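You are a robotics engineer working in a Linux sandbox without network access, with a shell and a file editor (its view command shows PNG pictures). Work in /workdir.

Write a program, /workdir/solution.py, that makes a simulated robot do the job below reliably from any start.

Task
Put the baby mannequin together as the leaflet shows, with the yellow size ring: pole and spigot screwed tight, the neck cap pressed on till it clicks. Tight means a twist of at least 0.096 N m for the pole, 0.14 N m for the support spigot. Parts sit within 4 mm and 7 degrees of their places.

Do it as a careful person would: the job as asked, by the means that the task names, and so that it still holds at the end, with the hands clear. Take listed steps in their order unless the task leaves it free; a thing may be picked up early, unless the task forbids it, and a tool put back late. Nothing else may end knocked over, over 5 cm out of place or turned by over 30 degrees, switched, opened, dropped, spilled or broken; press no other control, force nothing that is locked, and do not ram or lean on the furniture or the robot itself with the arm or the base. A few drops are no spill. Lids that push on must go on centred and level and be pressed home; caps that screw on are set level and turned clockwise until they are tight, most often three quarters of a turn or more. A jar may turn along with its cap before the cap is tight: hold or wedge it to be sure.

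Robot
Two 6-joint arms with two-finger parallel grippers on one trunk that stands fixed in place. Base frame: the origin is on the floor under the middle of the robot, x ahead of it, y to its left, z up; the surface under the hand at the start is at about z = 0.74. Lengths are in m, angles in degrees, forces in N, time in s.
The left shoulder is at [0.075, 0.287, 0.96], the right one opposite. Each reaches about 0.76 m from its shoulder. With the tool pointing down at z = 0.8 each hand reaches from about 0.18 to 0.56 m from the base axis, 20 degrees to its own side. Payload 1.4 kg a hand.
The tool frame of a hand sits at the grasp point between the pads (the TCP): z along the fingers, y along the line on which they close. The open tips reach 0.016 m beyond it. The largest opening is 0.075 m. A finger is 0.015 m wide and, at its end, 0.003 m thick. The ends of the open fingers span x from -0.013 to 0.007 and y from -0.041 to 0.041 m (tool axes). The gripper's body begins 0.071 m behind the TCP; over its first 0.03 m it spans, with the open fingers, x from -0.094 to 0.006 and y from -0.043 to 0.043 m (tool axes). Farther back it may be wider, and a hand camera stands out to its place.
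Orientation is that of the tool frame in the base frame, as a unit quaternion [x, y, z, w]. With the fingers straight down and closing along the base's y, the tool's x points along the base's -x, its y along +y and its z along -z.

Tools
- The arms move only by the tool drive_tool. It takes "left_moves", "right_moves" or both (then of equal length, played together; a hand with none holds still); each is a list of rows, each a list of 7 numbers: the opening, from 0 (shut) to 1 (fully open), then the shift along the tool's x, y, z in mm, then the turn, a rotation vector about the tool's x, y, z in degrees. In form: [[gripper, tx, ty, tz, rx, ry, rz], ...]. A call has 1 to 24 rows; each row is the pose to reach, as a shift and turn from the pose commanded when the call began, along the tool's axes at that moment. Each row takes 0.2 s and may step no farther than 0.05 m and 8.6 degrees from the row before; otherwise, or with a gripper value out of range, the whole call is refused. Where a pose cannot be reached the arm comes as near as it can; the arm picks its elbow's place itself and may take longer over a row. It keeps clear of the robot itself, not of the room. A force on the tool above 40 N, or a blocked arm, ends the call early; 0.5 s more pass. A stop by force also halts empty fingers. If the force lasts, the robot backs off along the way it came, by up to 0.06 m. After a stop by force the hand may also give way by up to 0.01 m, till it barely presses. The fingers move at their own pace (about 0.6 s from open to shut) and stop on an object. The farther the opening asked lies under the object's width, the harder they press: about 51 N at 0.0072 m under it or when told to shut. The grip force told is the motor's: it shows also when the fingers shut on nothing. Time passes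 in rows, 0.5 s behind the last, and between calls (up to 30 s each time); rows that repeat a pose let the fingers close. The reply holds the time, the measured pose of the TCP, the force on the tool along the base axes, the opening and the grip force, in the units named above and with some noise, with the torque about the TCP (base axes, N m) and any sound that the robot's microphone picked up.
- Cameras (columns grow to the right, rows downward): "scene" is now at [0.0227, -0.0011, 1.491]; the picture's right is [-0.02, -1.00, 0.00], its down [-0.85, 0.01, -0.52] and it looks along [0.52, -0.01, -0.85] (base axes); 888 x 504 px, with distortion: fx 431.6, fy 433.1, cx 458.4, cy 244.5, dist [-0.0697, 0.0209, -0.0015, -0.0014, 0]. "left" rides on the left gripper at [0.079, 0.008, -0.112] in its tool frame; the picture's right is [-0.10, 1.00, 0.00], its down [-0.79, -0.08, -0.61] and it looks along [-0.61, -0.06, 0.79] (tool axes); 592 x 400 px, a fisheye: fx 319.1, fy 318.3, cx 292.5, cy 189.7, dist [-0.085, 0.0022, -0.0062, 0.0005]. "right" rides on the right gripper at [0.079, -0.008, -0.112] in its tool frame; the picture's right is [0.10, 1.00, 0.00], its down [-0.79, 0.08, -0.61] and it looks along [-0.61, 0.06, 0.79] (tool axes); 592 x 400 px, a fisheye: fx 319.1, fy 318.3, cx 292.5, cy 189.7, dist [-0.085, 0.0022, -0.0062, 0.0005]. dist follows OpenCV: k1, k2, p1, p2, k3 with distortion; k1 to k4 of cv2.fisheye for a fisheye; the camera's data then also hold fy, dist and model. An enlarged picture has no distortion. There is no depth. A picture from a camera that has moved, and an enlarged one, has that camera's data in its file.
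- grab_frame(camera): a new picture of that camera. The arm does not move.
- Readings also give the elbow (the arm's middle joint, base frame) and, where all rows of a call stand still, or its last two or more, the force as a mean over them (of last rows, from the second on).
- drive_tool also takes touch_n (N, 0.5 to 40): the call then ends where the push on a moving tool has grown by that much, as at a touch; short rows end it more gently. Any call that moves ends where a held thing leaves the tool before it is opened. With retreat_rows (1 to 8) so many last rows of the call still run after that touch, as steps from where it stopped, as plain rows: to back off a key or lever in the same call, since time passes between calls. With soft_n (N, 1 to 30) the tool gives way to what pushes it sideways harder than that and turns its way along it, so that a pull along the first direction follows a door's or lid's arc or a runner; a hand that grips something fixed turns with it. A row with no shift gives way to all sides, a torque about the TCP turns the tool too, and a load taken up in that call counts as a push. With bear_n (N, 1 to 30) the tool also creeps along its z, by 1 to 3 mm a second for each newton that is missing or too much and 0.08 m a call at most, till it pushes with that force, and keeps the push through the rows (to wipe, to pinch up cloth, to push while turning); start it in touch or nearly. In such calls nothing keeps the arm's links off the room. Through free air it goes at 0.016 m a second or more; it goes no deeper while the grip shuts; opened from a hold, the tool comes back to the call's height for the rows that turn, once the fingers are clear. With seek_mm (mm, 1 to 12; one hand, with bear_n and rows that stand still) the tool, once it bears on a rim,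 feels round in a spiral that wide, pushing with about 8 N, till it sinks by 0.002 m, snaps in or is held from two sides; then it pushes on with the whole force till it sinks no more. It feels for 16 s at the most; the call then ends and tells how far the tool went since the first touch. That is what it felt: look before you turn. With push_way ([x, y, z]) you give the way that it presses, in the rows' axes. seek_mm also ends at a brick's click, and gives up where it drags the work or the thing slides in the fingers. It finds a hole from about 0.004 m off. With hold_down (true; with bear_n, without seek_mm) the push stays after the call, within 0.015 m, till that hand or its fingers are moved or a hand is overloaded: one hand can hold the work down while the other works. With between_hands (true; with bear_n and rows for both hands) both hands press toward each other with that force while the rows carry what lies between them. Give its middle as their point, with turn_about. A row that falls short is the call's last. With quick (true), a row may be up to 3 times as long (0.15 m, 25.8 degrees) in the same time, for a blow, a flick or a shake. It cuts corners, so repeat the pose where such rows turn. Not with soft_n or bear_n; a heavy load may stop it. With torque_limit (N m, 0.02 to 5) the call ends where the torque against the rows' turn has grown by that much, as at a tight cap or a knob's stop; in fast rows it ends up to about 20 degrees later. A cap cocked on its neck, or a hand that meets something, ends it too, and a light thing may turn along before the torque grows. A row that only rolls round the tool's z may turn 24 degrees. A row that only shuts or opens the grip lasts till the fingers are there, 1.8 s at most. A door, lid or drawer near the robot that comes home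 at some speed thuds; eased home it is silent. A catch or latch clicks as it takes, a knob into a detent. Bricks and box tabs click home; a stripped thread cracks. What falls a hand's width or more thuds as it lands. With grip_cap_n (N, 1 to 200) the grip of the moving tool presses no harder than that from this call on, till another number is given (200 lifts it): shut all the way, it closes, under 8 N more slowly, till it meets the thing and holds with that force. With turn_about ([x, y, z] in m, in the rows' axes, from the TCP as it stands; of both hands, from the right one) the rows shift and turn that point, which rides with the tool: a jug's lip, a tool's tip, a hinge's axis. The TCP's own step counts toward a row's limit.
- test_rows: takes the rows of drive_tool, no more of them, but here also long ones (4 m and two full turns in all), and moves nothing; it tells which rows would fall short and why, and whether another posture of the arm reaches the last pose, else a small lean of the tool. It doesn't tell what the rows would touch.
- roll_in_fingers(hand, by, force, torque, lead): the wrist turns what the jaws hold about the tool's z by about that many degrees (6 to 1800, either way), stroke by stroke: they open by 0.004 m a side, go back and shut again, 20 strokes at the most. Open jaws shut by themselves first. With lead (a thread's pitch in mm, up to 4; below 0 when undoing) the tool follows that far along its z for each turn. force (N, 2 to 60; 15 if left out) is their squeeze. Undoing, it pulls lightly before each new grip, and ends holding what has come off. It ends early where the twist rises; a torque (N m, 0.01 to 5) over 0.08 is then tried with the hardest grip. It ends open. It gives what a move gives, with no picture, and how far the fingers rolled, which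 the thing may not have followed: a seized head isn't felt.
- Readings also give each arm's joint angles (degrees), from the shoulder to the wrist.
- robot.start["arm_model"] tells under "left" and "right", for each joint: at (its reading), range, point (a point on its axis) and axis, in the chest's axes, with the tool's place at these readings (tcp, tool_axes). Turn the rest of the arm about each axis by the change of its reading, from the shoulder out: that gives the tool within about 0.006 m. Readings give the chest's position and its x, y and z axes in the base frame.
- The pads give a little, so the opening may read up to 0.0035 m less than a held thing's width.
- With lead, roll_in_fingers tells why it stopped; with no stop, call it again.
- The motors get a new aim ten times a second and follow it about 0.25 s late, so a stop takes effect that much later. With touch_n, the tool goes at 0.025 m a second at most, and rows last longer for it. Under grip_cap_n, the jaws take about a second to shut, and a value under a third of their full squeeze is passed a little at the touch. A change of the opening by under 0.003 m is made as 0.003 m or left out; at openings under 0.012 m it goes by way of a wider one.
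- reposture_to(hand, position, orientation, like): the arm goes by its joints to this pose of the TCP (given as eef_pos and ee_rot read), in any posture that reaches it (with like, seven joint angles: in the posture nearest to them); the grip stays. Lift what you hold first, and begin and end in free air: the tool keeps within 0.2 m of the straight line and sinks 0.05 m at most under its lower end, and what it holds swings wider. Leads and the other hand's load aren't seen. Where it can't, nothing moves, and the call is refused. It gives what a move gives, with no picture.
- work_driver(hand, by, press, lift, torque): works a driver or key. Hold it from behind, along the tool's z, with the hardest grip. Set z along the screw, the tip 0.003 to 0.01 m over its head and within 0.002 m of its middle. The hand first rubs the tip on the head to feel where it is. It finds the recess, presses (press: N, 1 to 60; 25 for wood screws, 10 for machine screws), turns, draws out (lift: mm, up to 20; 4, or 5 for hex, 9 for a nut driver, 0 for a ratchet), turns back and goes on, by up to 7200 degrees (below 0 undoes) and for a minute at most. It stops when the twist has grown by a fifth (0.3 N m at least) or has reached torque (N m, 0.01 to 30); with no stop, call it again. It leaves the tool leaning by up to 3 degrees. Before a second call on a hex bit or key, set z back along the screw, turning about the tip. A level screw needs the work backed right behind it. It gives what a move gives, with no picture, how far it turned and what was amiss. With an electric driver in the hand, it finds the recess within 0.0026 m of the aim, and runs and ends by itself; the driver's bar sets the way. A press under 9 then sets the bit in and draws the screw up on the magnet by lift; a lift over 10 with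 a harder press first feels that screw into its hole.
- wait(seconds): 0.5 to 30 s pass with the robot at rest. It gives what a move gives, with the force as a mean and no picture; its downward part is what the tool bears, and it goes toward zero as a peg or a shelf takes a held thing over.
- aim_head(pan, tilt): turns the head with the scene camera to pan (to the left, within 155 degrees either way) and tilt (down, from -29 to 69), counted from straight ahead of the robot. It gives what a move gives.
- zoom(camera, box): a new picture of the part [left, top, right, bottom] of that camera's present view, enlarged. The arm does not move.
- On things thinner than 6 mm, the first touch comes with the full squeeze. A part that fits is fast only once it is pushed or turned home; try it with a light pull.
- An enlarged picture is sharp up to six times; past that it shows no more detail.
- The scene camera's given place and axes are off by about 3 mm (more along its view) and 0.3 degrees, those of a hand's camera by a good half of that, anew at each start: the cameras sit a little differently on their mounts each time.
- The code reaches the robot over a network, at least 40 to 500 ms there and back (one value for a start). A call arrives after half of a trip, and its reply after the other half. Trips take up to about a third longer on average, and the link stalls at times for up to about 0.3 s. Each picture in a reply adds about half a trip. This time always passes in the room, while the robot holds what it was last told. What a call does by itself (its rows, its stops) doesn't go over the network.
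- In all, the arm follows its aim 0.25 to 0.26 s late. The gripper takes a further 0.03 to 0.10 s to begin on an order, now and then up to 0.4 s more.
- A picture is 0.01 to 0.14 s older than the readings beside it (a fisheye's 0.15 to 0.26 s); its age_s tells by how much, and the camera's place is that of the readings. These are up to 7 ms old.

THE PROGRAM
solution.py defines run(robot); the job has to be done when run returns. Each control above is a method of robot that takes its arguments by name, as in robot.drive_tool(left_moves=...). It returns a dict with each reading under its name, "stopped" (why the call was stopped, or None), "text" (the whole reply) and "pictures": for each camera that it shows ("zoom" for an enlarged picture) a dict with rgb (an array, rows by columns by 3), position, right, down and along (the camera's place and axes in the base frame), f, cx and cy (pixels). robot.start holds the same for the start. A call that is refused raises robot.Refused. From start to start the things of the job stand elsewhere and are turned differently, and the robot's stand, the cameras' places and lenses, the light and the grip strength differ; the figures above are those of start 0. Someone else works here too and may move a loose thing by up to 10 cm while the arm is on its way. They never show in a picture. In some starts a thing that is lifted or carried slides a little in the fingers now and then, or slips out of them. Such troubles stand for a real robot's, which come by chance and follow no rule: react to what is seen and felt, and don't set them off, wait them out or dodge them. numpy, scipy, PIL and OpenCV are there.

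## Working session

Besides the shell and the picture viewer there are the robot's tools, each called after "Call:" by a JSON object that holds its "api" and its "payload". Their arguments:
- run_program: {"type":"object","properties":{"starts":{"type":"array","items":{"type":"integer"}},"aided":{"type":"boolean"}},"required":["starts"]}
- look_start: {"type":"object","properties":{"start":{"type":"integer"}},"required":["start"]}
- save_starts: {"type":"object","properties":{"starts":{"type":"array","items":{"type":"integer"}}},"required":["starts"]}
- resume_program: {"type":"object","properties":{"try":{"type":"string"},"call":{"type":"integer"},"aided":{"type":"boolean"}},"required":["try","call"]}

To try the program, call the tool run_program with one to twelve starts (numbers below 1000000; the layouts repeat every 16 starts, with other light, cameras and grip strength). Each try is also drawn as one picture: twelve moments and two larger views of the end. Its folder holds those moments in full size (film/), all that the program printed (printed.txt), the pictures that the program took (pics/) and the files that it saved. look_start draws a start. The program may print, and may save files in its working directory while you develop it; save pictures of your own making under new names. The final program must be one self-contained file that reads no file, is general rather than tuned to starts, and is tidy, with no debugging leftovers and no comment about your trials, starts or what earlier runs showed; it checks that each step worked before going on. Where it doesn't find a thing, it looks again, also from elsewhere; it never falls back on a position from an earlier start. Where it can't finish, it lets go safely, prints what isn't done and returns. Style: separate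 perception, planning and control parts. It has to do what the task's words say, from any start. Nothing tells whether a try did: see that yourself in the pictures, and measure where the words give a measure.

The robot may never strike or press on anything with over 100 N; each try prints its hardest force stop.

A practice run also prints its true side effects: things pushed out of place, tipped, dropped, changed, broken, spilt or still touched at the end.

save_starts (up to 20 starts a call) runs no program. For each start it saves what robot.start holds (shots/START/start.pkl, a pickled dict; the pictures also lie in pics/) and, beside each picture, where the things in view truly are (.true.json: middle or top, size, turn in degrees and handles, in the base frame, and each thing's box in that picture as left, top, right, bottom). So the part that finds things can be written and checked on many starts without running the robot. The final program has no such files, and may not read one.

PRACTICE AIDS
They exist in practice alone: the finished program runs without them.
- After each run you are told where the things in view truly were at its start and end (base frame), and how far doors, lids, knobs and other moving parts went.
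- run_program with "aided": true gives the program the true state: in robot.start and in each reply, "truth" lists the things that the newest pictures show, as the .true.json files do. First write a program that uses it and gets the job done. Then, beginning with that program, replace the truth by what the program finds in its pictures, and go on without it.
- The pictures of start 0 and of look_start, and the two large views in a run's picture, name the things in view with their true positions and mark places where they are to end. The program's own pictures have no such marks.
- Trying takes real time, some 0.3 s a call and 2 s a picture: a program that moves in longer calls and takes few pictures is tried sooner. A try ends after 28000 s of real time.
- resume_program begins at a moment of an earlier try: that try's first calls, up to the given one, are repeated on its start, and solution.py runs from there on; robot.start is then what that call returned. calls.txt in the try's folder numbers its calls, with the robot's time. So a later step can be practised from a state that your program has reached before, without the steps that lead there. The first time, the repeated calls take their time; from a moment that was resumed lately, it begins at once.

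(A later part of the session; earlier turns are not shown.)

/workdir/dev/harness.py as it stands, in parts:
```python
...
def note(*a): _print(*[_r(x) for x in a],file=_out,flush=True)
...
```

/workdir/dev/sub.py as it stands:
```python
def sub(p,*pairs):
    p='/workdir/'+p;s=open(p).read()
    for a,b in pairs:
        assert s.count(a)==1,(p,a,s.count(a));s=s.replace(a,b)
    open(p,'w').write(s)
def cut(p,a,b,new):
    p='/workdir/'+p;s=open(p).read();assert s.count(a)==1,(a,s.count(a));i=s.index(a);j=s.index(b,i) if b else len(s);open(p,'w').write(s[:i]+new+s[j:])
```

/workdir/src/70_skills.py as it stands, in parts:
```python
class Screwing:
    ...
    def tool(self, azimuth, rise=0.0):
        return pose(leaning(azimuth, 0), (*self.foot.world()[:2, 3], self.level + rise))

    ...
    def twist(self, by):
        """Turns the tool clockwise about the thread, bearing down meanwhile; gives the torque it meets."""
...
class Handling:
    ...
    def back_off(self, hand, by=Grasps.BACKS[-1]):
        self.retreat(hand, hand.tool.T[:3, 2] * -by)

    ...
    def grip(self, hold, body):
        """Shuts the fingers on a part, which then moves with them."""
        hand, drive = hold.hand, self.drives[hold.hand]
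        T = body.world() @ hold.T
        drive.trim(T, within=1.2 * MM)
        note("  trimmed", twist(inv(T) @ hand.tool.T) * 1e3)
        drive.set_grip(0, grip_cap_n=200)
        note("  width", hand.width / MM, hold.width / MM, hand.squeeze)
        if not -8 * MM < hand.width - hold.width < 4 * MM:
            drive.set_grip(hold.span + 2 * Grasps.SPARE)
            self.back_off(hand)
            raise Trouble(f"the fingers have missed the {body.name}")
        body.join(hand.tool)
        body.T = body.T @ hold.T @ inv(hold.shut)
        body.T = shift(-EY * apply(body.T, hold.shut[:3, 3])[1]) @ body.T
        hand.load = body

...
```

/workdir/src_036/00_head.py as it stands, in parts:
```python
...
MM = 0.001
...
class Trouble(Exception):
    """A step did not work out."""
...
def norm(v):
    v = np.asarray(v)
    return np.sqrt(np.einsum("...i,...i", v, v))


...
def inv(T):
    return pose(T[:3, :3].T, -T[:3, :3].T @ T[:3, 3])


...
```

```bash
cd /workdir && cat src/60_motion.py; grep -h 'trimmed' runs/036_start*/out.txt runs/035_start*/out.txt | sed 's/[][]//g' | awk '{d=sqrt($2*$2+$3*$3+$4*$4); print d}' | sort -n | tail -12
```

```text
# ======================================================================================
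# Control: moving the arms
# ======================================================================================

class Drive:
    """Moves one arm, making up for the friction and the softness of its joints."""
    STIFFNESS = np.array([80, 80, 80, 10, 10, 10.0])
    # How far each joint trails its aim by friction, how much more for each N m on it, and how much it sags for each.
    PLAY = np.array([0.46, 0.55, 0.375, 1.32, 1.15, 1.1]) * DEG
    BINDING = np.array([0, 0.136, 0.154, 0.18, 0, 0]) * DEG
    SAG = np.array([0, 0.035, 0.047, 0.2, 1.1, 0]) * DEG
    # How far beyond that a short pulse has to go to move the joint.
    TAP = np.array([0.35, 0.4, 0.55, 0.35, 0.2, 0.15]) * DEG

    def __init__(self, cell, hand):
        self.cell, self.hand = cell, hand
        self.aim, self.grip = hand.q.copy(), 1.0
        self.taps, self.friction = np.array([self.TAP, self.TAP]), np.ones(6)

    def rows(self, rows, aim, **options):
        """Plays rows that end at this aim, and keeps track of the aim where the robot changes it."""
        hand = self.hand
        reply = self.cell.call("drive_tool", **{hand.name + "_moves": rows}, **options)
        heard(reply)
        self.aim = hand.q.copy() if reply["stopped"] else aim
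        if hand.load and (hand.width < 4 * MM or "left the tool" in reply["text"]):
            lost = hand.load
            self.cell.forget(lost)
            raise Trouble(f"the {lost.name} has slipped out of the fingers")
        if reply["stopped"]:
            raise Stopped(f"the {hand.name} arm was stopped: {reply['stopped']}")
        if "out of reach" in reply["text"]:
            self.sync()
        return reply

    def sag(self, q):
        return -self.SAG * self.hand.linkage.weight(q) - self.hand.load_torque(q) / self.STIFFNESS

    def play(self, q):
        return self.friction * (self.PLAY + self.BINDING * np.abs(self.hand.torque(q)))

    def command(self, postures, **options):
        """Sends the motors through these postures, one a row."""
        hand = self.hand
        ahead = np.clip(postures, hand.linkage.low, hand.linkage.high)
        while len(ahead):
            marks = [self.aim]
            for q in ahead:
                step = twist(inv(hand.told(marks[-1])) @ hand.told(q))
                count = int(max(norm(step[:3]) / 0.046, norm(step[3:]) / (8 * DEG))) + 1
                marks += list(np.linspace(marks[-1], q, count + 1)[1:])
            marks, ahead, back = marks[1:25], marks[25:], inv(hand.told(self.aim))
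            steps = [twist(back @ hand.told(q)) for q in marks]
            rows = [[self.grip, *(s[:3] / MM).tolist(), *(s[3:] / DEG).tolist()] for s in steps]
            reply = self.rows(rows, marks[-1], **options)
        return reply

    def led(self, marks):
        """The aims that take the joints through these postures, each led by its friction."""
        lead, aims = np.zeros(6), []
        for before, q in itertools.pairwise(marks):
            lead = np.clip(lead + (q - before) / (0.15 * DEG), -1, 1)
            aims.append(q + self.sag(q) + lead * self.play(q))
        return np.array(aims), lead

    def follow(self, postures, pace=0.03, free=True, **options):
        """Moves through read postures by so much a row."""
        marks = [self.hand.q]
        for q in postures:
            step = twist(inv(self.hand.told(marks[-1])) @ self.hand.told(q))
            size = max(norm(step[:3]), 0.22 * norm(step[3:]), 0.15 * np.abs(q - marks[-1]).max())
            marks += list(np.linspace(marks[-1], q, int(size / pace) + 2)[1:])
        aims, lead = self.led(np.array(marks))
        play = self.play(marks[-1])
        self.command([*aims, aims[-1], aims[-1], aims[-1] - lead * play], **options)
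        miss = marks[-1] - self.hand.q
        if free and np.abs(miss).max() > 3 * DEG:
            note("  desync", miss / DEG)
            self.sync()
        elif free:
            self.friction = np.clip(self.friction + 0.15 * miss.clip(-0.8 * DEG, 0.8 * DEG) * lead / play, 0.7, 1.35)

    def straight(self, T, pace, start=None):
        start = self.hand.tool.T if start is None else start
        step = twist(inv(start) @ T)
        count = int(max(norm(step[:3]), 0.22 * norm(step[3:])) / pace) + 1
        return [self.hand.solve(blend(start, T, t)) for t in np.arange(1, count + 1) / count]

    def line(self, T, pace=0.01, **options):
        """Moves the tool straight to a true pose."""
        self.follow(self.straight(T, pace), 1.5 * pace, **options)

    def reach(self, T, point=(0, 0, 0), within=2.5 * MM, pace=0.01, **options):
        """Moves straight to a true pose, and once more where this point ends too far off."""
        for _ in range(2):
            self.line(T, pace, **options)
            if norm(apply(T, point) - apply(self.hand.tool.T, point)) < within:
                break

    def glide(self, move, pace=0.01, free=True):
        self.line(shift(move) @ self.hand.tool.T, pace, free=free)

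    def tap(self, wanted):
        """Moves the joints by small angles with one short pulse, and learns how hard that takes."""
        before, joints = self.hand.q, np.arange(6)
        way = np.sign(wanted) * (np.abs(wanted) > 0.03 * DEG)
        side = (way > 0).astype(int)
        size = self.taps[side, joints] + np.minimum(np.abs(wanted), 0.8 * DEG) / 0.6
        rest = before + self.sag(before)
        self.command([rest + way * (self.play(before) + size), rest + wanted.clip(-0.3 * DEG, 0.3 * DEG) * np.abs(way)])
        went = (self.hand.q - before) * way
        seen = np.where(went > 0.07 * DEG, size - went / 0.6, np.maximum(size, self.taps[side, joints] + 0.15 * DEG))
        self.taps[side, joints] += np.abs(way) * 0.75 * (seen - self.taps[side, joints])
        self.taps = self.taps.clip(-0.5 * DEG, 1.3 * DEG)

    def trim(self, T, point=(0, 0, 0), within=1.0 * MM, tries=8):
        """Taps the joints till this point of the tool is near its place in the true pose."""
        for _ in range(tries):
            miss = apply(T, point) - apply(self.hand.tool.T, point)
            askew = rotvec(T[:3, :3] @ self.hand.tool.T[:3, :3].T)
            if norm(miss) < within and norm(askew) < 1.2 * DEG:
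                return True
            A = self.hand.jacobian(point) / np.repeat([0.3 * MM, 0.5 * DEG], 3)[:, None]
            b = np.r_[miss / (0.3 * MM), askew / (0.5 * DEG)]
            self.tap(np.linalg.solve(A.T @ A + np.diag((np.array([1, 0.6, 0.6, 2, 2, 2]) * DEG / 4) ** -2), A.T @ b))
        return False

    def landing(self, point, mouth):
        """Lowered by the shoulder alone: the turn to the mouth's level, the miss there, its slopes."""
        J = self.hand.jacobian(point)[:3]
        gap = mouth - apply(self.hand.tool.T, point)
        slant = J[:2, 1] / J[2, 1]
        return gap[2] / J[2, 1], gap[:2] - slant * gap[2], J[:2] - np.outer(slant, J[2])

    def steer(self, point, mouth, within=0.25 * MM, tries=10):
        """Taps the finer joints till the shoulder's arc would take the point to the mouth."""
        ease = np.array([0.2, 0, 0.05, 1, 1, 0.5])
        for _ in range(tries):
            _, miss, A = self.landing(point, mouth)
            if norm(miss) < within or norm(miss) > 10 * MM:
                return norm(miss) < within
            self.tap(ease * (A.T @ np.linalg.solve((A * ease) @ A.T, miss)))
        return False

    def force_aim(self, point, force, torque=np.zeros(3)):
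        """What to add to the motors' aim so that this point of the tool pushes with a force and a torque."""
        return self.hand.jacobian(point).T @ np.r_[force, torque] / self.STIFFNESS

    def lower(self, point, mouth, depth, force=4.0):
        """Lowers the point by the shoulder alone, till it is so deep in the mouth or bears on it."""
        q, level = self.hand.q, mouth[2] - depth
        extra, play = self.force_aim(point, -force * UP), self.play(q)
        rest = q + self.sag(q) + np.clip(extra / 2, -0.55 * play, 0.55 * play)
        rest[1] = (q + self.sag(q) + play)[1]
        travel, done = self.landing(point, mouth)[0], -0.5 * DEG
        for share in (0.3, 0.65, 1.0):
            goal = travel + share * max(extra[1], 1.2 * DEG)
            steps = np.linspace(done, goal, int(abs(goal - done) / (0.2 * DEG)) + 2)[1:]
            self.command([rest + np.eye(6)[1] * s for s in [*steps, goal]])
            done = goal
            if apply(self.hand.tool.T, point)[2] < level:
                return True
        return False

    def push(self, point, force, path=(), pace=1.2 * MM, sway=np.zeros(3), rock=np.zeros(3)):
        """Pushes with a force while heading through true poses; sways by a force and rocks by a torque meanwhile."""
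        q, start, marks = self.hand.q, self.hand.tool.T, []
        extra, shake = self.force_aim(point, force), self.force_aim(point, sway, rock)
        for T in path:
            marks += self.straight(T, pace, start)
            start = T
        if marks:
            aims = self.led(np.array([q, *marks]))[0]
        else:
            aims = np.tile(q + self.sag(q) + np.eye(6)[1] * np.sign(extra[1]) * self.play(q),
                           (int(norm(force) / 2) + 2, 1))
        rows = np.arange(1, len(aims) + 1)[:, None]
        aims = aims + extra * np.minimum(2 * rows / norm(force), 1)
        return self.command([*(aims + shake * np.sin(rows * np.pi / 3)), aims[-1]])

    def sync(self):
        """Makes the motors' aim known again, with the arm where it is."""
        hand = self.hand
        self.aim = (hand.q + self.sag(hand.q)).clip(hand.linkage.low + DEG, hand.linkage.high - DEG)
        T = hand.told(self.aim)
        self.cell.call("reposture_to", hand=hand.name, position=T[:3, 3].tolist(),
                       orientation=Rotation.from_matrix(T[:3, :3]).as_quat().tolist(),
                       like=np.insert(self.aim / DEG, 2, 0).tolist())

    def relax(self):
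        return self.command([self.hand.q + self.sag(self.hand.q)] * 2)

    def set_grip(self, opening, **options):
        self.grip = float(np.clip(opening / OPEN, 0, 1))
        self.rows([[self.grip, 0, 0, 0, 0, 0, 0]], self.aim, **options)
4.01591
4.03446
4.15786
4.21037
4.3151
4.64571
4.73853
5.36625
5.77474
6.33482
6.87379
28.946
```

```bash
cd /workdir && cat src/55_plans.py
```

```text
# ======================================================================================
# Planning: which hand takes a part, how, and by which stops and hand-overs
# ======================================================================================

def stations(tools, rise=0.04):
    """The poses that a hand passes at a place: at the grasp, backed off, and raised."""
    backed = [tools @ shift(UP * -back) for back in Grasps.BACKS]
    return np.stack(backed + [shift(UP * rise) @ tools], -3)


class Site:
    """A place of a part, and what it costs each hand to hold the part there by each grasp."""

    def __init__(self, rooms, grasps, T, rise=0.04, extra=0.0):
        self.rooms, self.grasps, self.T, self.rise = rooms, grasps, T, rise
        lies = len(grasps.spins) > 2 and abs(T[2, 2]) < 0.9
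        self.spins = turn(UP * np.arctan2(T[2, 1], T[2, 0]) * lies) @ grasps.spins
        self.tools = T @ self.spins @ grasps.T[:, None]
        self.costs = np.full((2, *self.tools.shape[:2]), np.inf)
        self.checked = np.zeros(self.costs.shape[:2], bool)
        up = self.tools[..., 2, :]
        fingers = up[..., :3] @ FINGER_BALLS[:, :3].T - FINGER_BALLS[:, 3] - up[..., 1:2] * FINGER_BALLS[:, 1]
        fingers -= np.abs(up[..., 1:2]) * (grasps.opening[:, None, None] / 2 + FINGER_BALLS[:, 1])
        palm = (up[..., :3] @ PALM_BALLS[:, :3].T - PALM_BALLS[:, 3]).min(-1) + up[..., 3] - TABLE_Z
        clear = (fingers.min(-1) + up[..., 3] > TABLE_Z + 0.5 * MM) & (palm > 3 * MM)
        for costs, room in zip(self.costs, rooms):
            actual = room.hand.rough(stations(self.tools[clear], rise))
            margin = room.hand.margin(actual).min(-1)
            strain = 4 * np.exp(-margin / (6 * DEG)) + 6 * np.exp(-margin / (1.5 * DEG))
            strain += 4 * np.exp(-palm[clear] / (6 * MM)) + 0.1 * actual[:, 0, 5] ** 2
            costs[clear] = np.where(margin > 2 * DEG, strain, np.inf)
        self.costs += (grasps.cost / 2 + extra)[:, None]

    def check(self, h, g):
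        """Adds the cost of coming near other things."""
        usable, room = np.isfinite(self.costs[h, g]), self.rooms[h]
        actual = room.hand.rough(stations(self.tools[g, usable], self.rise))
        gaps = room.gaps(actual, tool_balls(self.grasps.opening[g]))[1].min(-1)
        self.costs[h, g, usable] += np.where(gaps > 1.5 * MM, 4 * np.exp(-gaps.clip(0) / (4 * MM)), np.inf)
        self.checked[h, g] = True

    def least(self):
        """The cost of the best way to hold the part here."""
        while True:
            h, g, _ = np.unravel_index(self.costs.argmin(), self.costs.shape)
            if self.checked[h, g] or np.isinf(self.costs.min()):
                return self.costs.min()
            self.check(h, g)

    def shun(self, h, T, cost):
        """Makes the tool poses near this one dearer."""
        near = norm(self.tools[..., :3, 3] - T[:3, 3]) < 0.02
        self.costs[h] += np.where(near & ((self.tools[..., :3, :3] * T[:3, :3]).sum((-1, -2)) > 2.9), cost, 0)

    def only(self, h, spin):
        """The part is in this hand already, by the last of the grasps at this spin."""
        self.costs[:], self.checked[:] = np.inf, True
        self.costs[h, -1, 0], self.spins = 0, [spin]

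    def spin(self, h, g):
        return self.spins[self.costs[h, g].argmin()]


class Hold:
    """A hand and its grasp: the tool's pose in the part's frame."""

    def __init__(self, hand, T, width):
        self.hand, self.T, self.width = hand, T, width
        self.span, self.shut = width, T


class Makeshift(Hold):
    """The best grasp for a part that lies awkwardly; the part may turn a little as the fingers shut on it."""

    def __init__(self, room, body, tried):
        self.hand, self.room, self.body, self.cost = room.hand, room, body, np.inf
        self.tried = np.array([inv(body.world()) @ T for T in tried]).reshape(-1, 4, 4)
        self.own = Room(room.hand, room.table, [body])
        self.points, faces = body.shape.surface(1500)
        self.normals = body.shape.normals[faces]
        random, grasps = np.random.default_rng(len(tried)), GRASPS[body.name]
        upside_down = body.name not in LYING and body.world()[2, 2] < -0.5
        tools = turn(EX * np.pi * upside_down, body.shape.centre) @ (grasps.spins @ grasps.T[:, None]).reshape(-1, 4, 4)
        for size, count in ((1, 100000), (0.5, 4000), (0.3, 2500), (0.2, 1500), (0.12, 1500), (0.08, 1000)):
            turns = Rotation.from_rotvec(random.normal(0, 14 * DEG * size, (count, 3))).as_matrix()
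            tools = random.choice(tools, count) @ poses(turns, random.normal(0, 6 * MM * size, (count, 3)))
            tools = self.sift(tools)[:1500]
            if not len(tools) or self.cost < 0.7:
                break
            tools = self.choose(tools)

    def postures(self, tools):
        return self.hand.rough(stations(self.body.world() @ tools))

    def margins(self, tools):
        return self.hand.margin(self.postures(tools)).min(1)

    def sift(self, tools):
        """Those poses that are within reach, and at which the arm and the palm are about clear."""
        tools = tools[self.hand.margin(self.hand.rough(self.body.world() @ tools)) > 0]
        tools = tools[self.margins(tools) > 0][:20000]
        return tools[self.room.gap(self.hand.rough(self.body.world() @ tools), PALM_BALLS) > -2 * MM]

    def contacts(self, tools):
        """Where each finger first meets the part, the normal there, and how far in from the finger's rim that is."""
        local = (self.points - tools[:, None, :3, 3]).astype(np.float32) @ tools[:, :3, :3].astype(np.float32)
        x, y, z = np.moveaxis(local, -1, 0)
        heights, low, high = FINGER[:, :3].T * MM
        inside = np.min([x - np.interp(z, heights, low), np.interp(z, heights, high) - x, heights[-1] - z], 0)
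        first = np.stack([np.where(inside > 0, side * y + 0.08 * inside, -1).argmax(1) for side in (1, -1)], 1)
        rows = np.arange(len(tools))[:, None]
        return local[rows, first], self.normals[first] @ tools[:, :3, :3], inside[rows, first]

    def choose(self, tools):
        """Takes the best of these tool poses if it will do, and gives the most promising ones."""
        points, normals, _ = self.contacts(tools)
        span, across = (points[:, 0] - points[:, 1])[:, 1], unit(normals[:, 0] - normals[:, 1])
        tools = tools @ poses(np.eye(3), EY * points.mean(1))
        turns, middles = Rotation.from_rotvec(np.cross(EY, across)).as_matrix(), points.mean(1) * (1, 0, 1)
        shut = tools @ poses(turns, middles - np.einsum("kij,kj->ki", turns, middles))
        points, normals, inside = self.contacts(shut)
        flaws = np.c_[norm(across - EY) / (25 * DEG), norm(normals - [EY, -EY]).max(1) / (17 * DEG),
                      2 - inside.min(1) / (3 * MM), (span + Grasps.SPARE - OPEN) / (3 * MM) + 1,
                      norm((points[:, 0] - points[:, 1]) * (1, 0, 1)) / (10 * MM),
                      norm(points.mean(1)) / (22 * MM), 1.4 - self.margins(tools) / (5 * DEG)].clip(0)
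        best = np.argsort((flaws ** 2).sum(1))[:400]
        flaws = np.c_[flaws[best], self.crowding(tools[best], span[best])]
        costs = (flaws ** 2).sum(1) + 10 * (flaws - 1).clip(0).sum(1)
        costs += (np.abs(tools[best, None] - self.tried).max((2, 3)) < 0.15).sum(1)
        sound = np.where(flaws.max(1) < 1, costs, np.inf)
        if sound.min() < self.cost:
            k, self.cost = best[sound.argmin()], sound.min()
            self.T, self.shut, self.span = tools[k], shut[k], span[k]
            self.width = (points[k, 0] - points[k, 1])[1]
            mark(self, flaws[sound.argmin()])
        mark(self.room, flaws[costs.argmin()], len(tools))
        return tools[best[np.argsort(costs)[:40]]]

    def crowding(self, tools, spans):
        """How near the open fingers come to the table, the things and the part itself; 1 is too near."""
        openings, gaps = np.ceil((spans + Grasps.SPARE) / (3 * MM)) * 3 * MM, np.zeros((len(tools), 3))
        for opening in np.unique(openings):
            actual, balls = np.nan_to_num(self.postures(tools[openings == opening])), tool_balls(opening)
            found = [*self.room.gaps(actual, balls), self.own.gaps(actual[:, :-1], balls)[1]]
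            gaps[openings == opening] = np.transpose([gap.min(1) for gap in found])
        return (1 - (gaps / MM - (0.5, 2, 1)) / 5).clip(0)


class Plan:
    """The holds by which a part gets to the goal: one of the poses asked for, or else a stop on the table."""

    def __init__(self, cost=np.inf, holds=(), goal=None, final=False):
        self.cost, self.holds, self.goal, self.final = cost, holds, goal, final


class Nudge:
    """The best pose from which shut fingers, their tips at a given point, shove a part by so much."""
    WAY = np.linspace(0, 1, 6)
    ANGLES = np.mgrid[-60:61:15, 10:71:7.5, -110:111:22].reshape(3, -1) * DEG
    TIP = UP * 0.015

    def __init__(self, room, body, move, tip):
        self.hand, self.worth = hand, _ = room.hand, -np.inf
        self.on_top = norm((tip - body.middle())[:2]) < MM
        self.move = move + unit(move) * 6 * MM
        tools = poses(leaning(*self.ANGLES[:2]) @ rotations(UP, self.ANGLES[2]), tip) @ shift(-self.TIP)
        stations = [tools @ shift(UP * -Grasps.BACKS[-1])] + [shift(self.move * t) @ tools for t in self.WAY]
        actual = hand.rough(np.stack(stations, 1))
        margin = hand.margin(actual).min(1)
        usable = np.flatnonzero(margin > 2 * DEG)
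        if not self.on_top:
            own = Room(hand, room.table, [body]).gaps(actual[usable, :2], tool_balls(0))[1]
            usable = usable[(own.min(1) > 3 * MM) & (own[:, 1] < 9 * MM)]
        low, gaps = (a.min(1) for a in room.gaps(actual[usable], tool_balls(0)))
        worth = np.minimum(gaps / (6 * MM), margin[usable] / (5 * DEG)).clip(0, 3) - 2 * self.ANGLES[1, usable]
        worth[np.minimum(gaps, low + MM) < 3 * MM] = -np.inf
        if len(usable):
            self.worth, self.tool = worth.max() + self.on_top, tools[usable[worth.argmax()]]

    @staticmethod
    def tips(body, move):
        """Where the tips may begin: in a ring's hole, or behind the part."""
        points, way, middle = apply(body.world(), cloud(body.shape)), unit(move), body.middle()
        if body.name in RINGS:
            return [np.r_[middle[:2], points[:, 2].max() - 2 * MM]]
        behind = ((middle - points) @ way)[np.abs((points - middle) @ np.cross(UP, way)) < 8 * MM].max()
        return [middle - way * (behind + more * MM) - UP * 3 * MM for more in (9, 16, 26)]


def tools_gap(A, B, opening):
    """The gap between two tools at these poses, the second also on its way there."""
    tool = tool_balls(opening)
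    first, second = apply(A, tool[:, :3]), apply(B, tool[:, :3] - Grasps.BACKS[:, None, None] * UP)
    return (norm(first[:, None, None] - second) - tool[:, 3, None, None] - tool[:, 3]).min()


class Planner:
    STOP_COST, HARD = 3.5, 5.0

    def __init__(self, cell):
        self.cell = cell
        self.tried = []
        random = np.random.default_rng(0)
        self.in_air = poses(Rotation.random(12000, random).as_matrix(),
                            random.uniform((0.33, -0.4, 0.86), (0.55, 0.4, 1.15), (12000, 3)))

    def room(self, hand, without=(), extra=(), alone=False):
        """The obstacles for a hand; alone leaves out the other arm."""
        other = self.cell.other(hand)
        bodies = [b for b in self.cell.things if hand.tool not in b.chain() and b not in without] + list(extra)
        centres, radii = other.balls(other.actual(), tool_balls(other.width))
        return Room(hand, self.cell.table, bodies, None if alone else np.c_[centres, radii])

    def rooms(self, without=(), extra=()):
        return [self.room(hand, without, extra, True) for hand in self.cell.hands]

    def site(self, rooms, grasps, T, *more):
        site = Site(rooms, grasps, T, *more)
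        for hand, tool in self.tried:
            site.shun(self.cell.hands.index(hand), tool, 1.5)
        return site

    def free_places(self, body, count=6, away=None):
        """Poses in which a part can rest on the table, near both hands and with room round it."""
        table, foot = self.cell.table, self.cell.named("foot")[0]
        spare = table.spare([b for b in self.cell.things if b is not body and not self.cell.holder_of(b)])
        spots = np.mgrid[0.34:0.64:0.01, -0.5:0.5:0.01, 0:1].reshape(3, -1).T
        plain = body.name not in LYING + tuple(SYMMETRY)
        rests = (spins(1 if plain else 12)[:, None] @ np.array(RESTS[body.name][::2])).reshape(-1, 4, 4)
        rims = [apply(T, cloud(body.shape, body.shape.radius / 3)) for T in rests]
        room = np.array([spare[table.index(spots[:, None] + rim)].min(1) for rim in rims])
        worth = room.max(0).clip(0, 0.06) + room.mean(0).clip(0, 0.06) - 0.25 * norm(spots - (0.43, 0, 0))
        worth[(room.max(0) < 0.012) | (table.inside[table.index(spots)] < 0.05)] = -np.inf
        worth -= 0.03 * (norm((spots - foot.middle())[:, :2]) < 0.13 + body.shape.radius)
        if away is not None:
            worth[norm((spots - away)[:, :2]) < 0.12 + body.shape.radius] = -np.inf
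        places = []
        for _ in range(count):
            i = worth.argmax()
            if np.isfinite(worth[i]):
                places += list(shift(spots[i] + MM * UP) @ rests[room[:, i] > max(0.01, 0.5 * room[:, i].max())])
                worth[norm(spots - spots[i]) < 0.09] = -np.inf
        return places

    def landing_place(self, hand):
        """A pose on the table where a hand can leave its load: at rest, or else as it hangs."""
        body, table, room = hand.load, self.cell.table, self.room(hand)
        plan = self.plan(body, self.free_places(body), stops=False)
        if len(plan.holds) == 1:
            return plan.goal
        spots = np.mgrid[0.33:0.64:0.01, -0.55:0.55:0.01, 0:1].reshape(3, -1).T
        spare = table.spare([b for b in self.cell.things if b is not body])[table.index(spots)]
        lowest = min(body.lowest(), (apply(hand.tool.T, tool_balls(OPEN)[:, :3])[:, 2] - tool_balls(OPEN)[:, 3]).min())
        moves = poses(np.eye(3), spots - body.middle() * (1, 1, 0) + UP * (TABLE_Z - lowest))
        actual = hand.rough(moves @ hand.tool.T)
        usable = np.flatnonzero(hand.margin(actual) > 3 * DEG)
        if not len(usable):
            raise Trouble(f"found no place for the {body.name}")
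        worth = np.minimum(spare[usable] - body.shape.radius, room.gaps(actual[usable], tool_balls(OPEN))[1])
        return moves[usable[worth.argmax()]] @ body.world()

    def foot_place(self, foot):
        """A pose of the foot where the hands can work much better on it, if any, and the small parts that lie there."""
        table, here = self.cell.table, foot.world()[:3, 3]
        spots = here + np.mgrid[-0.2:0.1:0.005, -0.2:0.2:0.005, 0:1].reshape(3, -1).T
        others = [b for b in self.cell.things if b is not foot]
        small = [b for b in others if b.name in JOINTS and b.shape.radius < 0.05]
< truncated lines 269-270 >
...in others if b not in small]] + [[b] for b in small])
        crowded = np.reshape(gaps, (-1, len(spots))) < np.minimum(spare, 0.025)
        near, far = np.sort([norm((spots - hand.base()[:3, 3])[:, :2]) for hand in self.cell.hands], 0)
        worth = spare.clip(0, 0.03) - 2 * (near - 0.43).clip(0) - 0.4 * (far - 0.45).clip(0) - 0.04 * norm(spots - here)
        offers = np.where((spare > 0.014) & (near > 0.36), worth - 0.05 * crowded.sum(0), -np.inf)
        best = offers.argmax()
        if offers[best] < worth[norm(spots - here).argmin()] + 0.02:
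            return None, []
        return shift(spots[best] - here + MM * UP) @ foot.world(), list(itertools.compress(small, crowded[:, best]))

    def plan(self, body, goals, rise=0.04, stops=True):
        """The cheapest way to bring a part to one of the goal poses, as far as its first stop."""
        rooms, grasps, hand = self.rooms([body]), GRASPS[body.name], self.cell.holder_of(body)
        crosswise = turn(UP * np.arctan2(body.T[1, 1], body.T[1, 0]) * (len(grasps.spins) > 2))
        if hand:
            grasps = grasps.including(inv(body.T @ crosswise), hand.width + 2 * MM)
        source = self.site(rooms, grasps, body.world())
        if hand:
            source.only(self.cell.hands.index(hand), crosswise)
        if np.isinf(source.least()) or not len(goals):
            return Plan()
        limb = body.name == "arm"
        unsteady = grasps.cost / 2 + (grasps.cost / 2) ** 3 + np.abs(grasps.T[:, 2, 3] + 0.01) / 0.025 * limb
        ends = [self.site(rooms, grasps, T, rise, unsteady * stops) for T in goals]
        plan = self.chain(source, [], ends, limb and stops)
        if stops and plan.cost > self.STOP_COST + (7 if limb else 1.5):
            places = [self.site(rooms, grasps, T) for T in self.free_places(body, 2 if limb else 6)]
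            plan = self.chain(source, places, ends, limb)
            if hand and places and plan.goal is None:
                plan = self.chain(source, [], places, True)
                plan.final = False
        return plan

    def chain(self, source, stops, ends, may_pass):
        """Searches a graph of sites and holds; clearance is checked only where the best chain passes."""
        sites, grasps, hands = [source, *stops, *ends], source.grasps, self.cell.hands
        reached = np.array([np.isfinite(site.costs).any(-1) for site in sites])
        h, g = np.nonzero(reached[0] | reached[-len(ends):].any(0))
        n, held = len(sites), grasps.T[g]
        graph = np.full((n + len(g), n + len(g)), np.inf)
        if may_pass:
            facing = held[:, :3, 2] @ held[:, :3, 2].T
            apart = (cdist(held[:, :3, 3], held[:, :3, 3]) > 0.045) | (len(grasps.spins) > 2)
            fit = apart & (facing < 0.1) & (h[:, None] != h)
            graph[n:, n:] = np.where(fit, self.STOP_COST + facing + grasps.cost[g, None] + grasps.cost[g], np.inf)

        def enter(s):
            costs = sites[s].costs[h, g].min(-1) + 1e-3
            graph[n:, s] = costs + self.STOP_COST * (s <= len(stops))
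            graph[s, n:] = costs if s <= len(stops) else np.inf

        def sound(s, node):
            way = h[node - n], g[node - n]
            if sites[s].checked[way]:
                return True
            sites[s].check(*way)
            enter(s)
            return False

        def passable(a, b):
            first, second = (Hold(hands[h[k - n]], held[k - n], 0) for k in (a, b))
            if tools_gap(first.T, second.T, OPEN) > 0.012 and self.meeting(first, second, source.rooms) is not None:
                return True
            alike = [(np.abs(held - hold.T).max((1, 2)) < 0.05) & (h == h[k - n]) for hold, k in ((first, a), (second, b))]
            graph[n:, n:][np.ix_(*alike)] += 0.5
            graph[a, b] = np.inf
            return False

        for s in range(n):
            enter(s)
        for _ in range(1500):
            totals, before = dijkstra(graph, indices=0, return_predecessors=True)
            path = [n - len(ends) + totals[n - len(ends):n].argmin()]
            if not np.isfinite(totals[path[0]]):
                break
            while path[0]:
                path.insert(0, before[path[0]])
            steps = list(zip(path, path[1:]))
            if (all([sound(*sorted(step)) for step in steps if min(step) < n])
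                    and all(passable(*step) for step in steps if min(step) >= n)):
                ways = [(h[k - n], g[k - n]) for k in itertools.takewhile(lambda k: k >= n, path[1:])]
                site, spin = sites[path[len(ways) + 1]], source.spin(*ways[0])
                holds = [Hold(hands[i], spin @ grasps.T[k], grasps.width[k]) for i, k in ways]
                return Plan(totals[path[-1]], holds, site.T @ site.spin(*ways[-1]) @ inv(spin), site in ends)
        return Plan()

    def meeting(self, first, second, rooms):
        """A pose of a part in free air where it can pass from one hold to the other, if there is one."""
        tools = [(hold.hand, hold.T @ shift(UP * -back)) for back in (0, 0.06) for hold in (first, second)]
        places, margins = self.in_air, np.full(len(self.in_air), np.inf)
        for hand, T in tools:
            margins = np.minimum(margins, hand.margin(hand.rough(places @ T)))
            places, margins = places[margins > 5 * DEG], margins[margins > 5 * DEG]
        if not len(places):
            return None
        postures = [(hand, hand.rough(places @ T)) for hand, T in tools]
        gaps = np.min([rooms[self.cell.hands.index(hand)].gap(q, PALM_BALLS) for hand, q in postures], 0)
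        (a, r), (b, s) = (hand.balls(q, PALM_BALLS) for hand, q in postures[:2])
        gaps = np.minimum(gaps, (norm(a[:, :, None] - b[:, None]) - r[:, None] - s).min((1, 2)))
        body = np.min([room.tree.query(places[:, :3, 3])[0] for room in rooms], 0) - 0.11
        worth = np.min([gaps / 0.04, body / 0.02, margins / (20 * DEG)], 0)
        best = (worth - (places[:, 2, 3] - TABLE_Z)).argmax()
        return places[best] if worth[best] > 0.35 else None

    def effort(self, body, rooms, T=None):
        """What it costs to take a part where it lies, or in another pose."""
        return self.site(rooms, GRASPS[body.name], body.world() if T is None else T).least()

    def later_rooms(self, body):
        """The obstacles as they will be when it is this part's turn."""
        ghosts, hosts = [], {b.name: b for b in self.cell.things if b.parent or b.name == "foot"}
        earlier = [name for name in ORDER[:ORDER.index(body.name)] if name not in hosts and name != "arm"]
        for name in earlier:
            hosts[name] = Body(name, SHAPES[name], seats(name, hosts[JOINTS[name].host])[0])
            ghosts.append(hosts[name])
        return self.rooms([body] + [b for b in self.cell.things if b.name in earlier], ghosts)

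    def hindrance(self, body):
        """A loose part that has to be moved before this one can be taken, if there is one."""
        near = [b for b in self.cell.things if b.name in JOINTS and b.parent is None and b is not body
                and norm(b.middle() - body.middle()) < 0.2 + b.shape.radius]
        near.sort(key=lambda b: norm(b.middle() - body.middle()))
        eye = body.middle() + 3 * UP
        owners = first_hit(eye, unit(apply(body.world(), sample_of(body.shape)[0]) - eye), [body] + near)[2]
        covered = np.bincount(owners[owners > 0] - 1, minlength=len(near)) / len(owners)
        if covered.max(initial=0) > 0.12:
            return near[covered.argmax()]
        now = self.effort(body, self.rooms([body]))
        tests = [lambda group: self.effort(body, self.rooms([body, *group])) < now - 2] * bool(now > self.HARD)
        tests += [functools.partial(find, body) for find in self.last_resorts(body) if np.isinf(now)]
        for helps in tests:
            if helps([]):
                break
            if near and helps(near):
                groups = [[b] for b in near] + list(itertools.combinations(near, 2)) + [near]
                return next(group[0] for group in groups if helps(group))
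        return None

    def last_resorts(self, body):
        """The ways to deal with a part that none of its usual grasps can take, the safer one first."""
        return (self.nudge, self.makeshift) if body.name in RINGS else (self.makeshift, self.nudge)

    def makeshift(self, body, without=()):
        holds = [Makeshift(room, body, [T for hand, T in self.tried if hand is room.hand])
                 for room in self.rooms([body, *without])]
        return min([hold for hold in holds if np.isfinite(hold.cost)], key=lambda hold: hold.cost, default=None)

    def nudge(self, body, without=()):
        """For a part that no hand can take: how shut fingers can shove it to where one can."""
        table, rooms, T = self.cell.table, self.rooms([body, *without]), body.world()
        spare = table.spare([b for b in self.cell.things if b not in (body, *without)])
        points = apply(T, sample_of(body.shape)[0])
        points = points[spare[table.index(points)] > 6 * MM]
        moves = [heading(a * DEG) * length for a in range(60, 301, 15) for length in (0.04, 0.07, 0.1)]
        moves = [m for m in moves if spare[table.index(points + m * Nudge.WAY[:, None, None])].min(initial=1) > 0]
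        costs = np.array([self.effort(body, rooms, shift(m) @ T) + 15 * norm(m) for m in moves])
        for i in np.argsort(costs)[:np.isfinite(costs).sum()]:
            best = max((Nudge(room, body, moves[i], tip) for room in rooms for tip in Nudge.tips(body, moves[i])),
                       key=lambda nudge: nudge.worth)
            if np.isfinite(best.worth):
                return best
        return None

    def lift(self, body):
        """How far a part has to go straight up if it is on its host; else nothing."""
        joint = JOINTS.get(body.name)
        hosts = self.cell.mounted(joint.host) if joint else []
        gaps = [(body.world() - T)[:3, 3] for host in hosts for T in seats(body.name, host)]
        return max([joint.rise - gap[2] for gap in gaps if norm(gap[:2]) < 0.012 and gap[2] > -0.015] + [0])

    def next_part(self, name):
        """The part of this name that goes on next, and the poses in which it is home."""
        cell, joint = self.cell, JOINTS[name]
        done = cell.mounted(name)
        bodies = [b for b in cell.named(name) if b not in done]
        goals = [T for T in seats(name, cell.mounted(joint.host)[0])
                 if all(norm((T - b.world())[:3, 3]) > 0.02 for b in done)]
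        if not bodies:
            raise Trouble(f"the {name} is not to be seen")
        if len(goals) == 1 and len(bodies) == 1:
            return bodies[0], goals
        costs = np.array([[min(self.plan(b, [T], joint.rise).cost, 40) for T in goals] for b in bodies])
        others = costs[::-1, ::-1] if costs.shape == (2, 2) else 0
        note("  pairings", costs.tolist())
        i, k = np.unravel_index((1.1 * costs + others).argmin(), costs.shape)
        return bodies[i], [goals[k]]

    def vantage(self, spots, views):
        """The hand and posture from which a hand's camera sees these spots best, and from a new side."""
        random, offers = np.random.default_rng(len(views)), []
        spots, eyes = random.permutation(spots)[:150], np.array([view.eye() for view in views])
        before = unit(spots[:, None] - eyes)
        shown = np.stack([view.shows(view.project(spots)) & self.in_sight(view.eye(), spots) for view in views], 1)
        for room in [self.room(hand) for hand in self.cell.hands]:
            azimuth, tilt, roll, *place = random.uniform((-1.5, -0.9, -2, 0.3, -0.7, 0.88),
                                                         (1.5, 0.9, 2, 0.75, 0.7, 1.15), (8000, 6)).T
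            tools = poses(leaning(azimuth, tilt) @ rotations(UP, roll), np.transpose(place))
            tools = tools[room.hand.margin(room.hand.rough(tools)) > 6 * DEG]
            cameras, actual = tools @ room.hand.mount, room.hand.rough(tools)
            rays = spots - cameras[:, None, :3, 3]
            local = unit(rays) @ cameras[:, :3, :3]
            ahead = (local[..., 2] > 0.75) & (local[..., 1] > -0.45) & (local[..., 1] < 0.05)
            novelty = 1 - (np.einsum("csk,svk->csv", unit(rays), before) * shown).max(-1).clip(0.8, 1)
            worth = ahead * (novelty + 0.01) / np.maximum(norm(rays), 0.25) ** 2
            best = np.argsort(-worth.sum(1))[:150]
            for i in best[room.gap(actual[best], tool_balls(OPEN)) > 0.035][:60:2]:
                offers.append((worth[i] @ self.in_sight(cameras[i, :3, 3], spots), room.hand, actual[i]))
        if not offers:
            raise Trouble("found no place to look from")
        return max(offers, key=lambda offer: offer[0])[1:]

    def in_sight(self, eye, spots):
        return first_hit(eye, unit(spots - eye), self.cell.things)[0] > norm(spots - eye)

    def feasible(self, hold, body):
        """Tells whether a hand can still reach in for a hold."""
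        room, actual = self.room(hold.hand, [body], alone=True), hold.hand.rough(stations(body.world() @ hold.T))
        return (hold.hand.margin(actual).min() > 0
                and room.gaps(actual, tool_balls(hold.span + Grasps.SPARE))[1].min() > -MM)

    def opening(self, hold, body):
        """The opening that leaves the fingers the most room on both of their sides."""
        room, tool = self.room(hold.hand, [body], alone=True), body.world() @ hold.T
        actual = hold.hand.rough(np.array([tool @ shift(UP * -back) for back in Grasps.BACKS]))
        actual = np.where(np.isfinite(actual), actual, hold.hand.actual())

        def worth(opening):
            table, things = room.gaps(actual, tool_balls(opening))
            return min(table.min() + 5 * MM, things.min(), (opening - hold.span) / 2) + opening / 100

        return max(np.minimum(hold.span + np.array([10, 14, 18, 24]) * MM, OPEN), key=worth)

    def strokes(self, body, point):
        """The hand and the first and last azimuth of the widest turn about an upright axis."""
        best = (0, None, 0, 0)
        for room in self.rooms(body.chain()):
            hand, radial = room.hand, point - room.hand.base()[:3, 3]
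            azimuths = np.arctan2(radial[1], radial[0]) + np.arange(-120, 121, 5) * DEG
            actual = hand.rough(poses(leaning(azimuths, 0 * azimuths), point + UP * [[[0]], [[0.025]]]))
            margin = hand.margin(actual).min(0)
            usable = margin > 4 * DEG
            usable[usable] = room.gaps(actual[0, usable], tool_balls(0.042))[1] > 8 * MM
            for a, b in np.flatnonzero(np.diff(np.r_[0, usable, 0])).reshape(-1, 2):
                worth = (b - a) + np.median(margin[a:b]) / DEG / 4
                best = max(best, (worth, hand, azimuths[b - 1], azimuths[a]), key=lambda offer: offer[0])
        if best[2] - best[3] < 40 * DEG:
            raise Trouble(f"no hand can turn the {body.name}")
        return best[1:]
```

```bash
cd /workdir && python - <<'E'
import sys; sys.path.insert(0,'dev')
from sub import sub
sub('src/70_skills.py',('''        note("  trimmed", twist(inv(T) @ hand.tool.T) * 1e3)
''','''        note("  trimmed", twist(inv(T) @ hand.tool.T) * 1e3)
        if norm((T - hand.tool.T)[:3, 3]) > 9 * MM:
            self.back_off(hand)
            raise Trouble(f"the fingers do not get to the {body.name}")
'''))
E
dev/build.sh && python dev/lint.py; rm -rf src_039; cp -r src src_039
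```

```text
unknown attrs ['dirname', 'format_exc', 'fromarray', 'getcwd', 'getrusage', 'grab_frame', 'new', 'paste', 'process_time', 'ru_maxrss', 'zoom']
unused ['START', '__getattr__']
```

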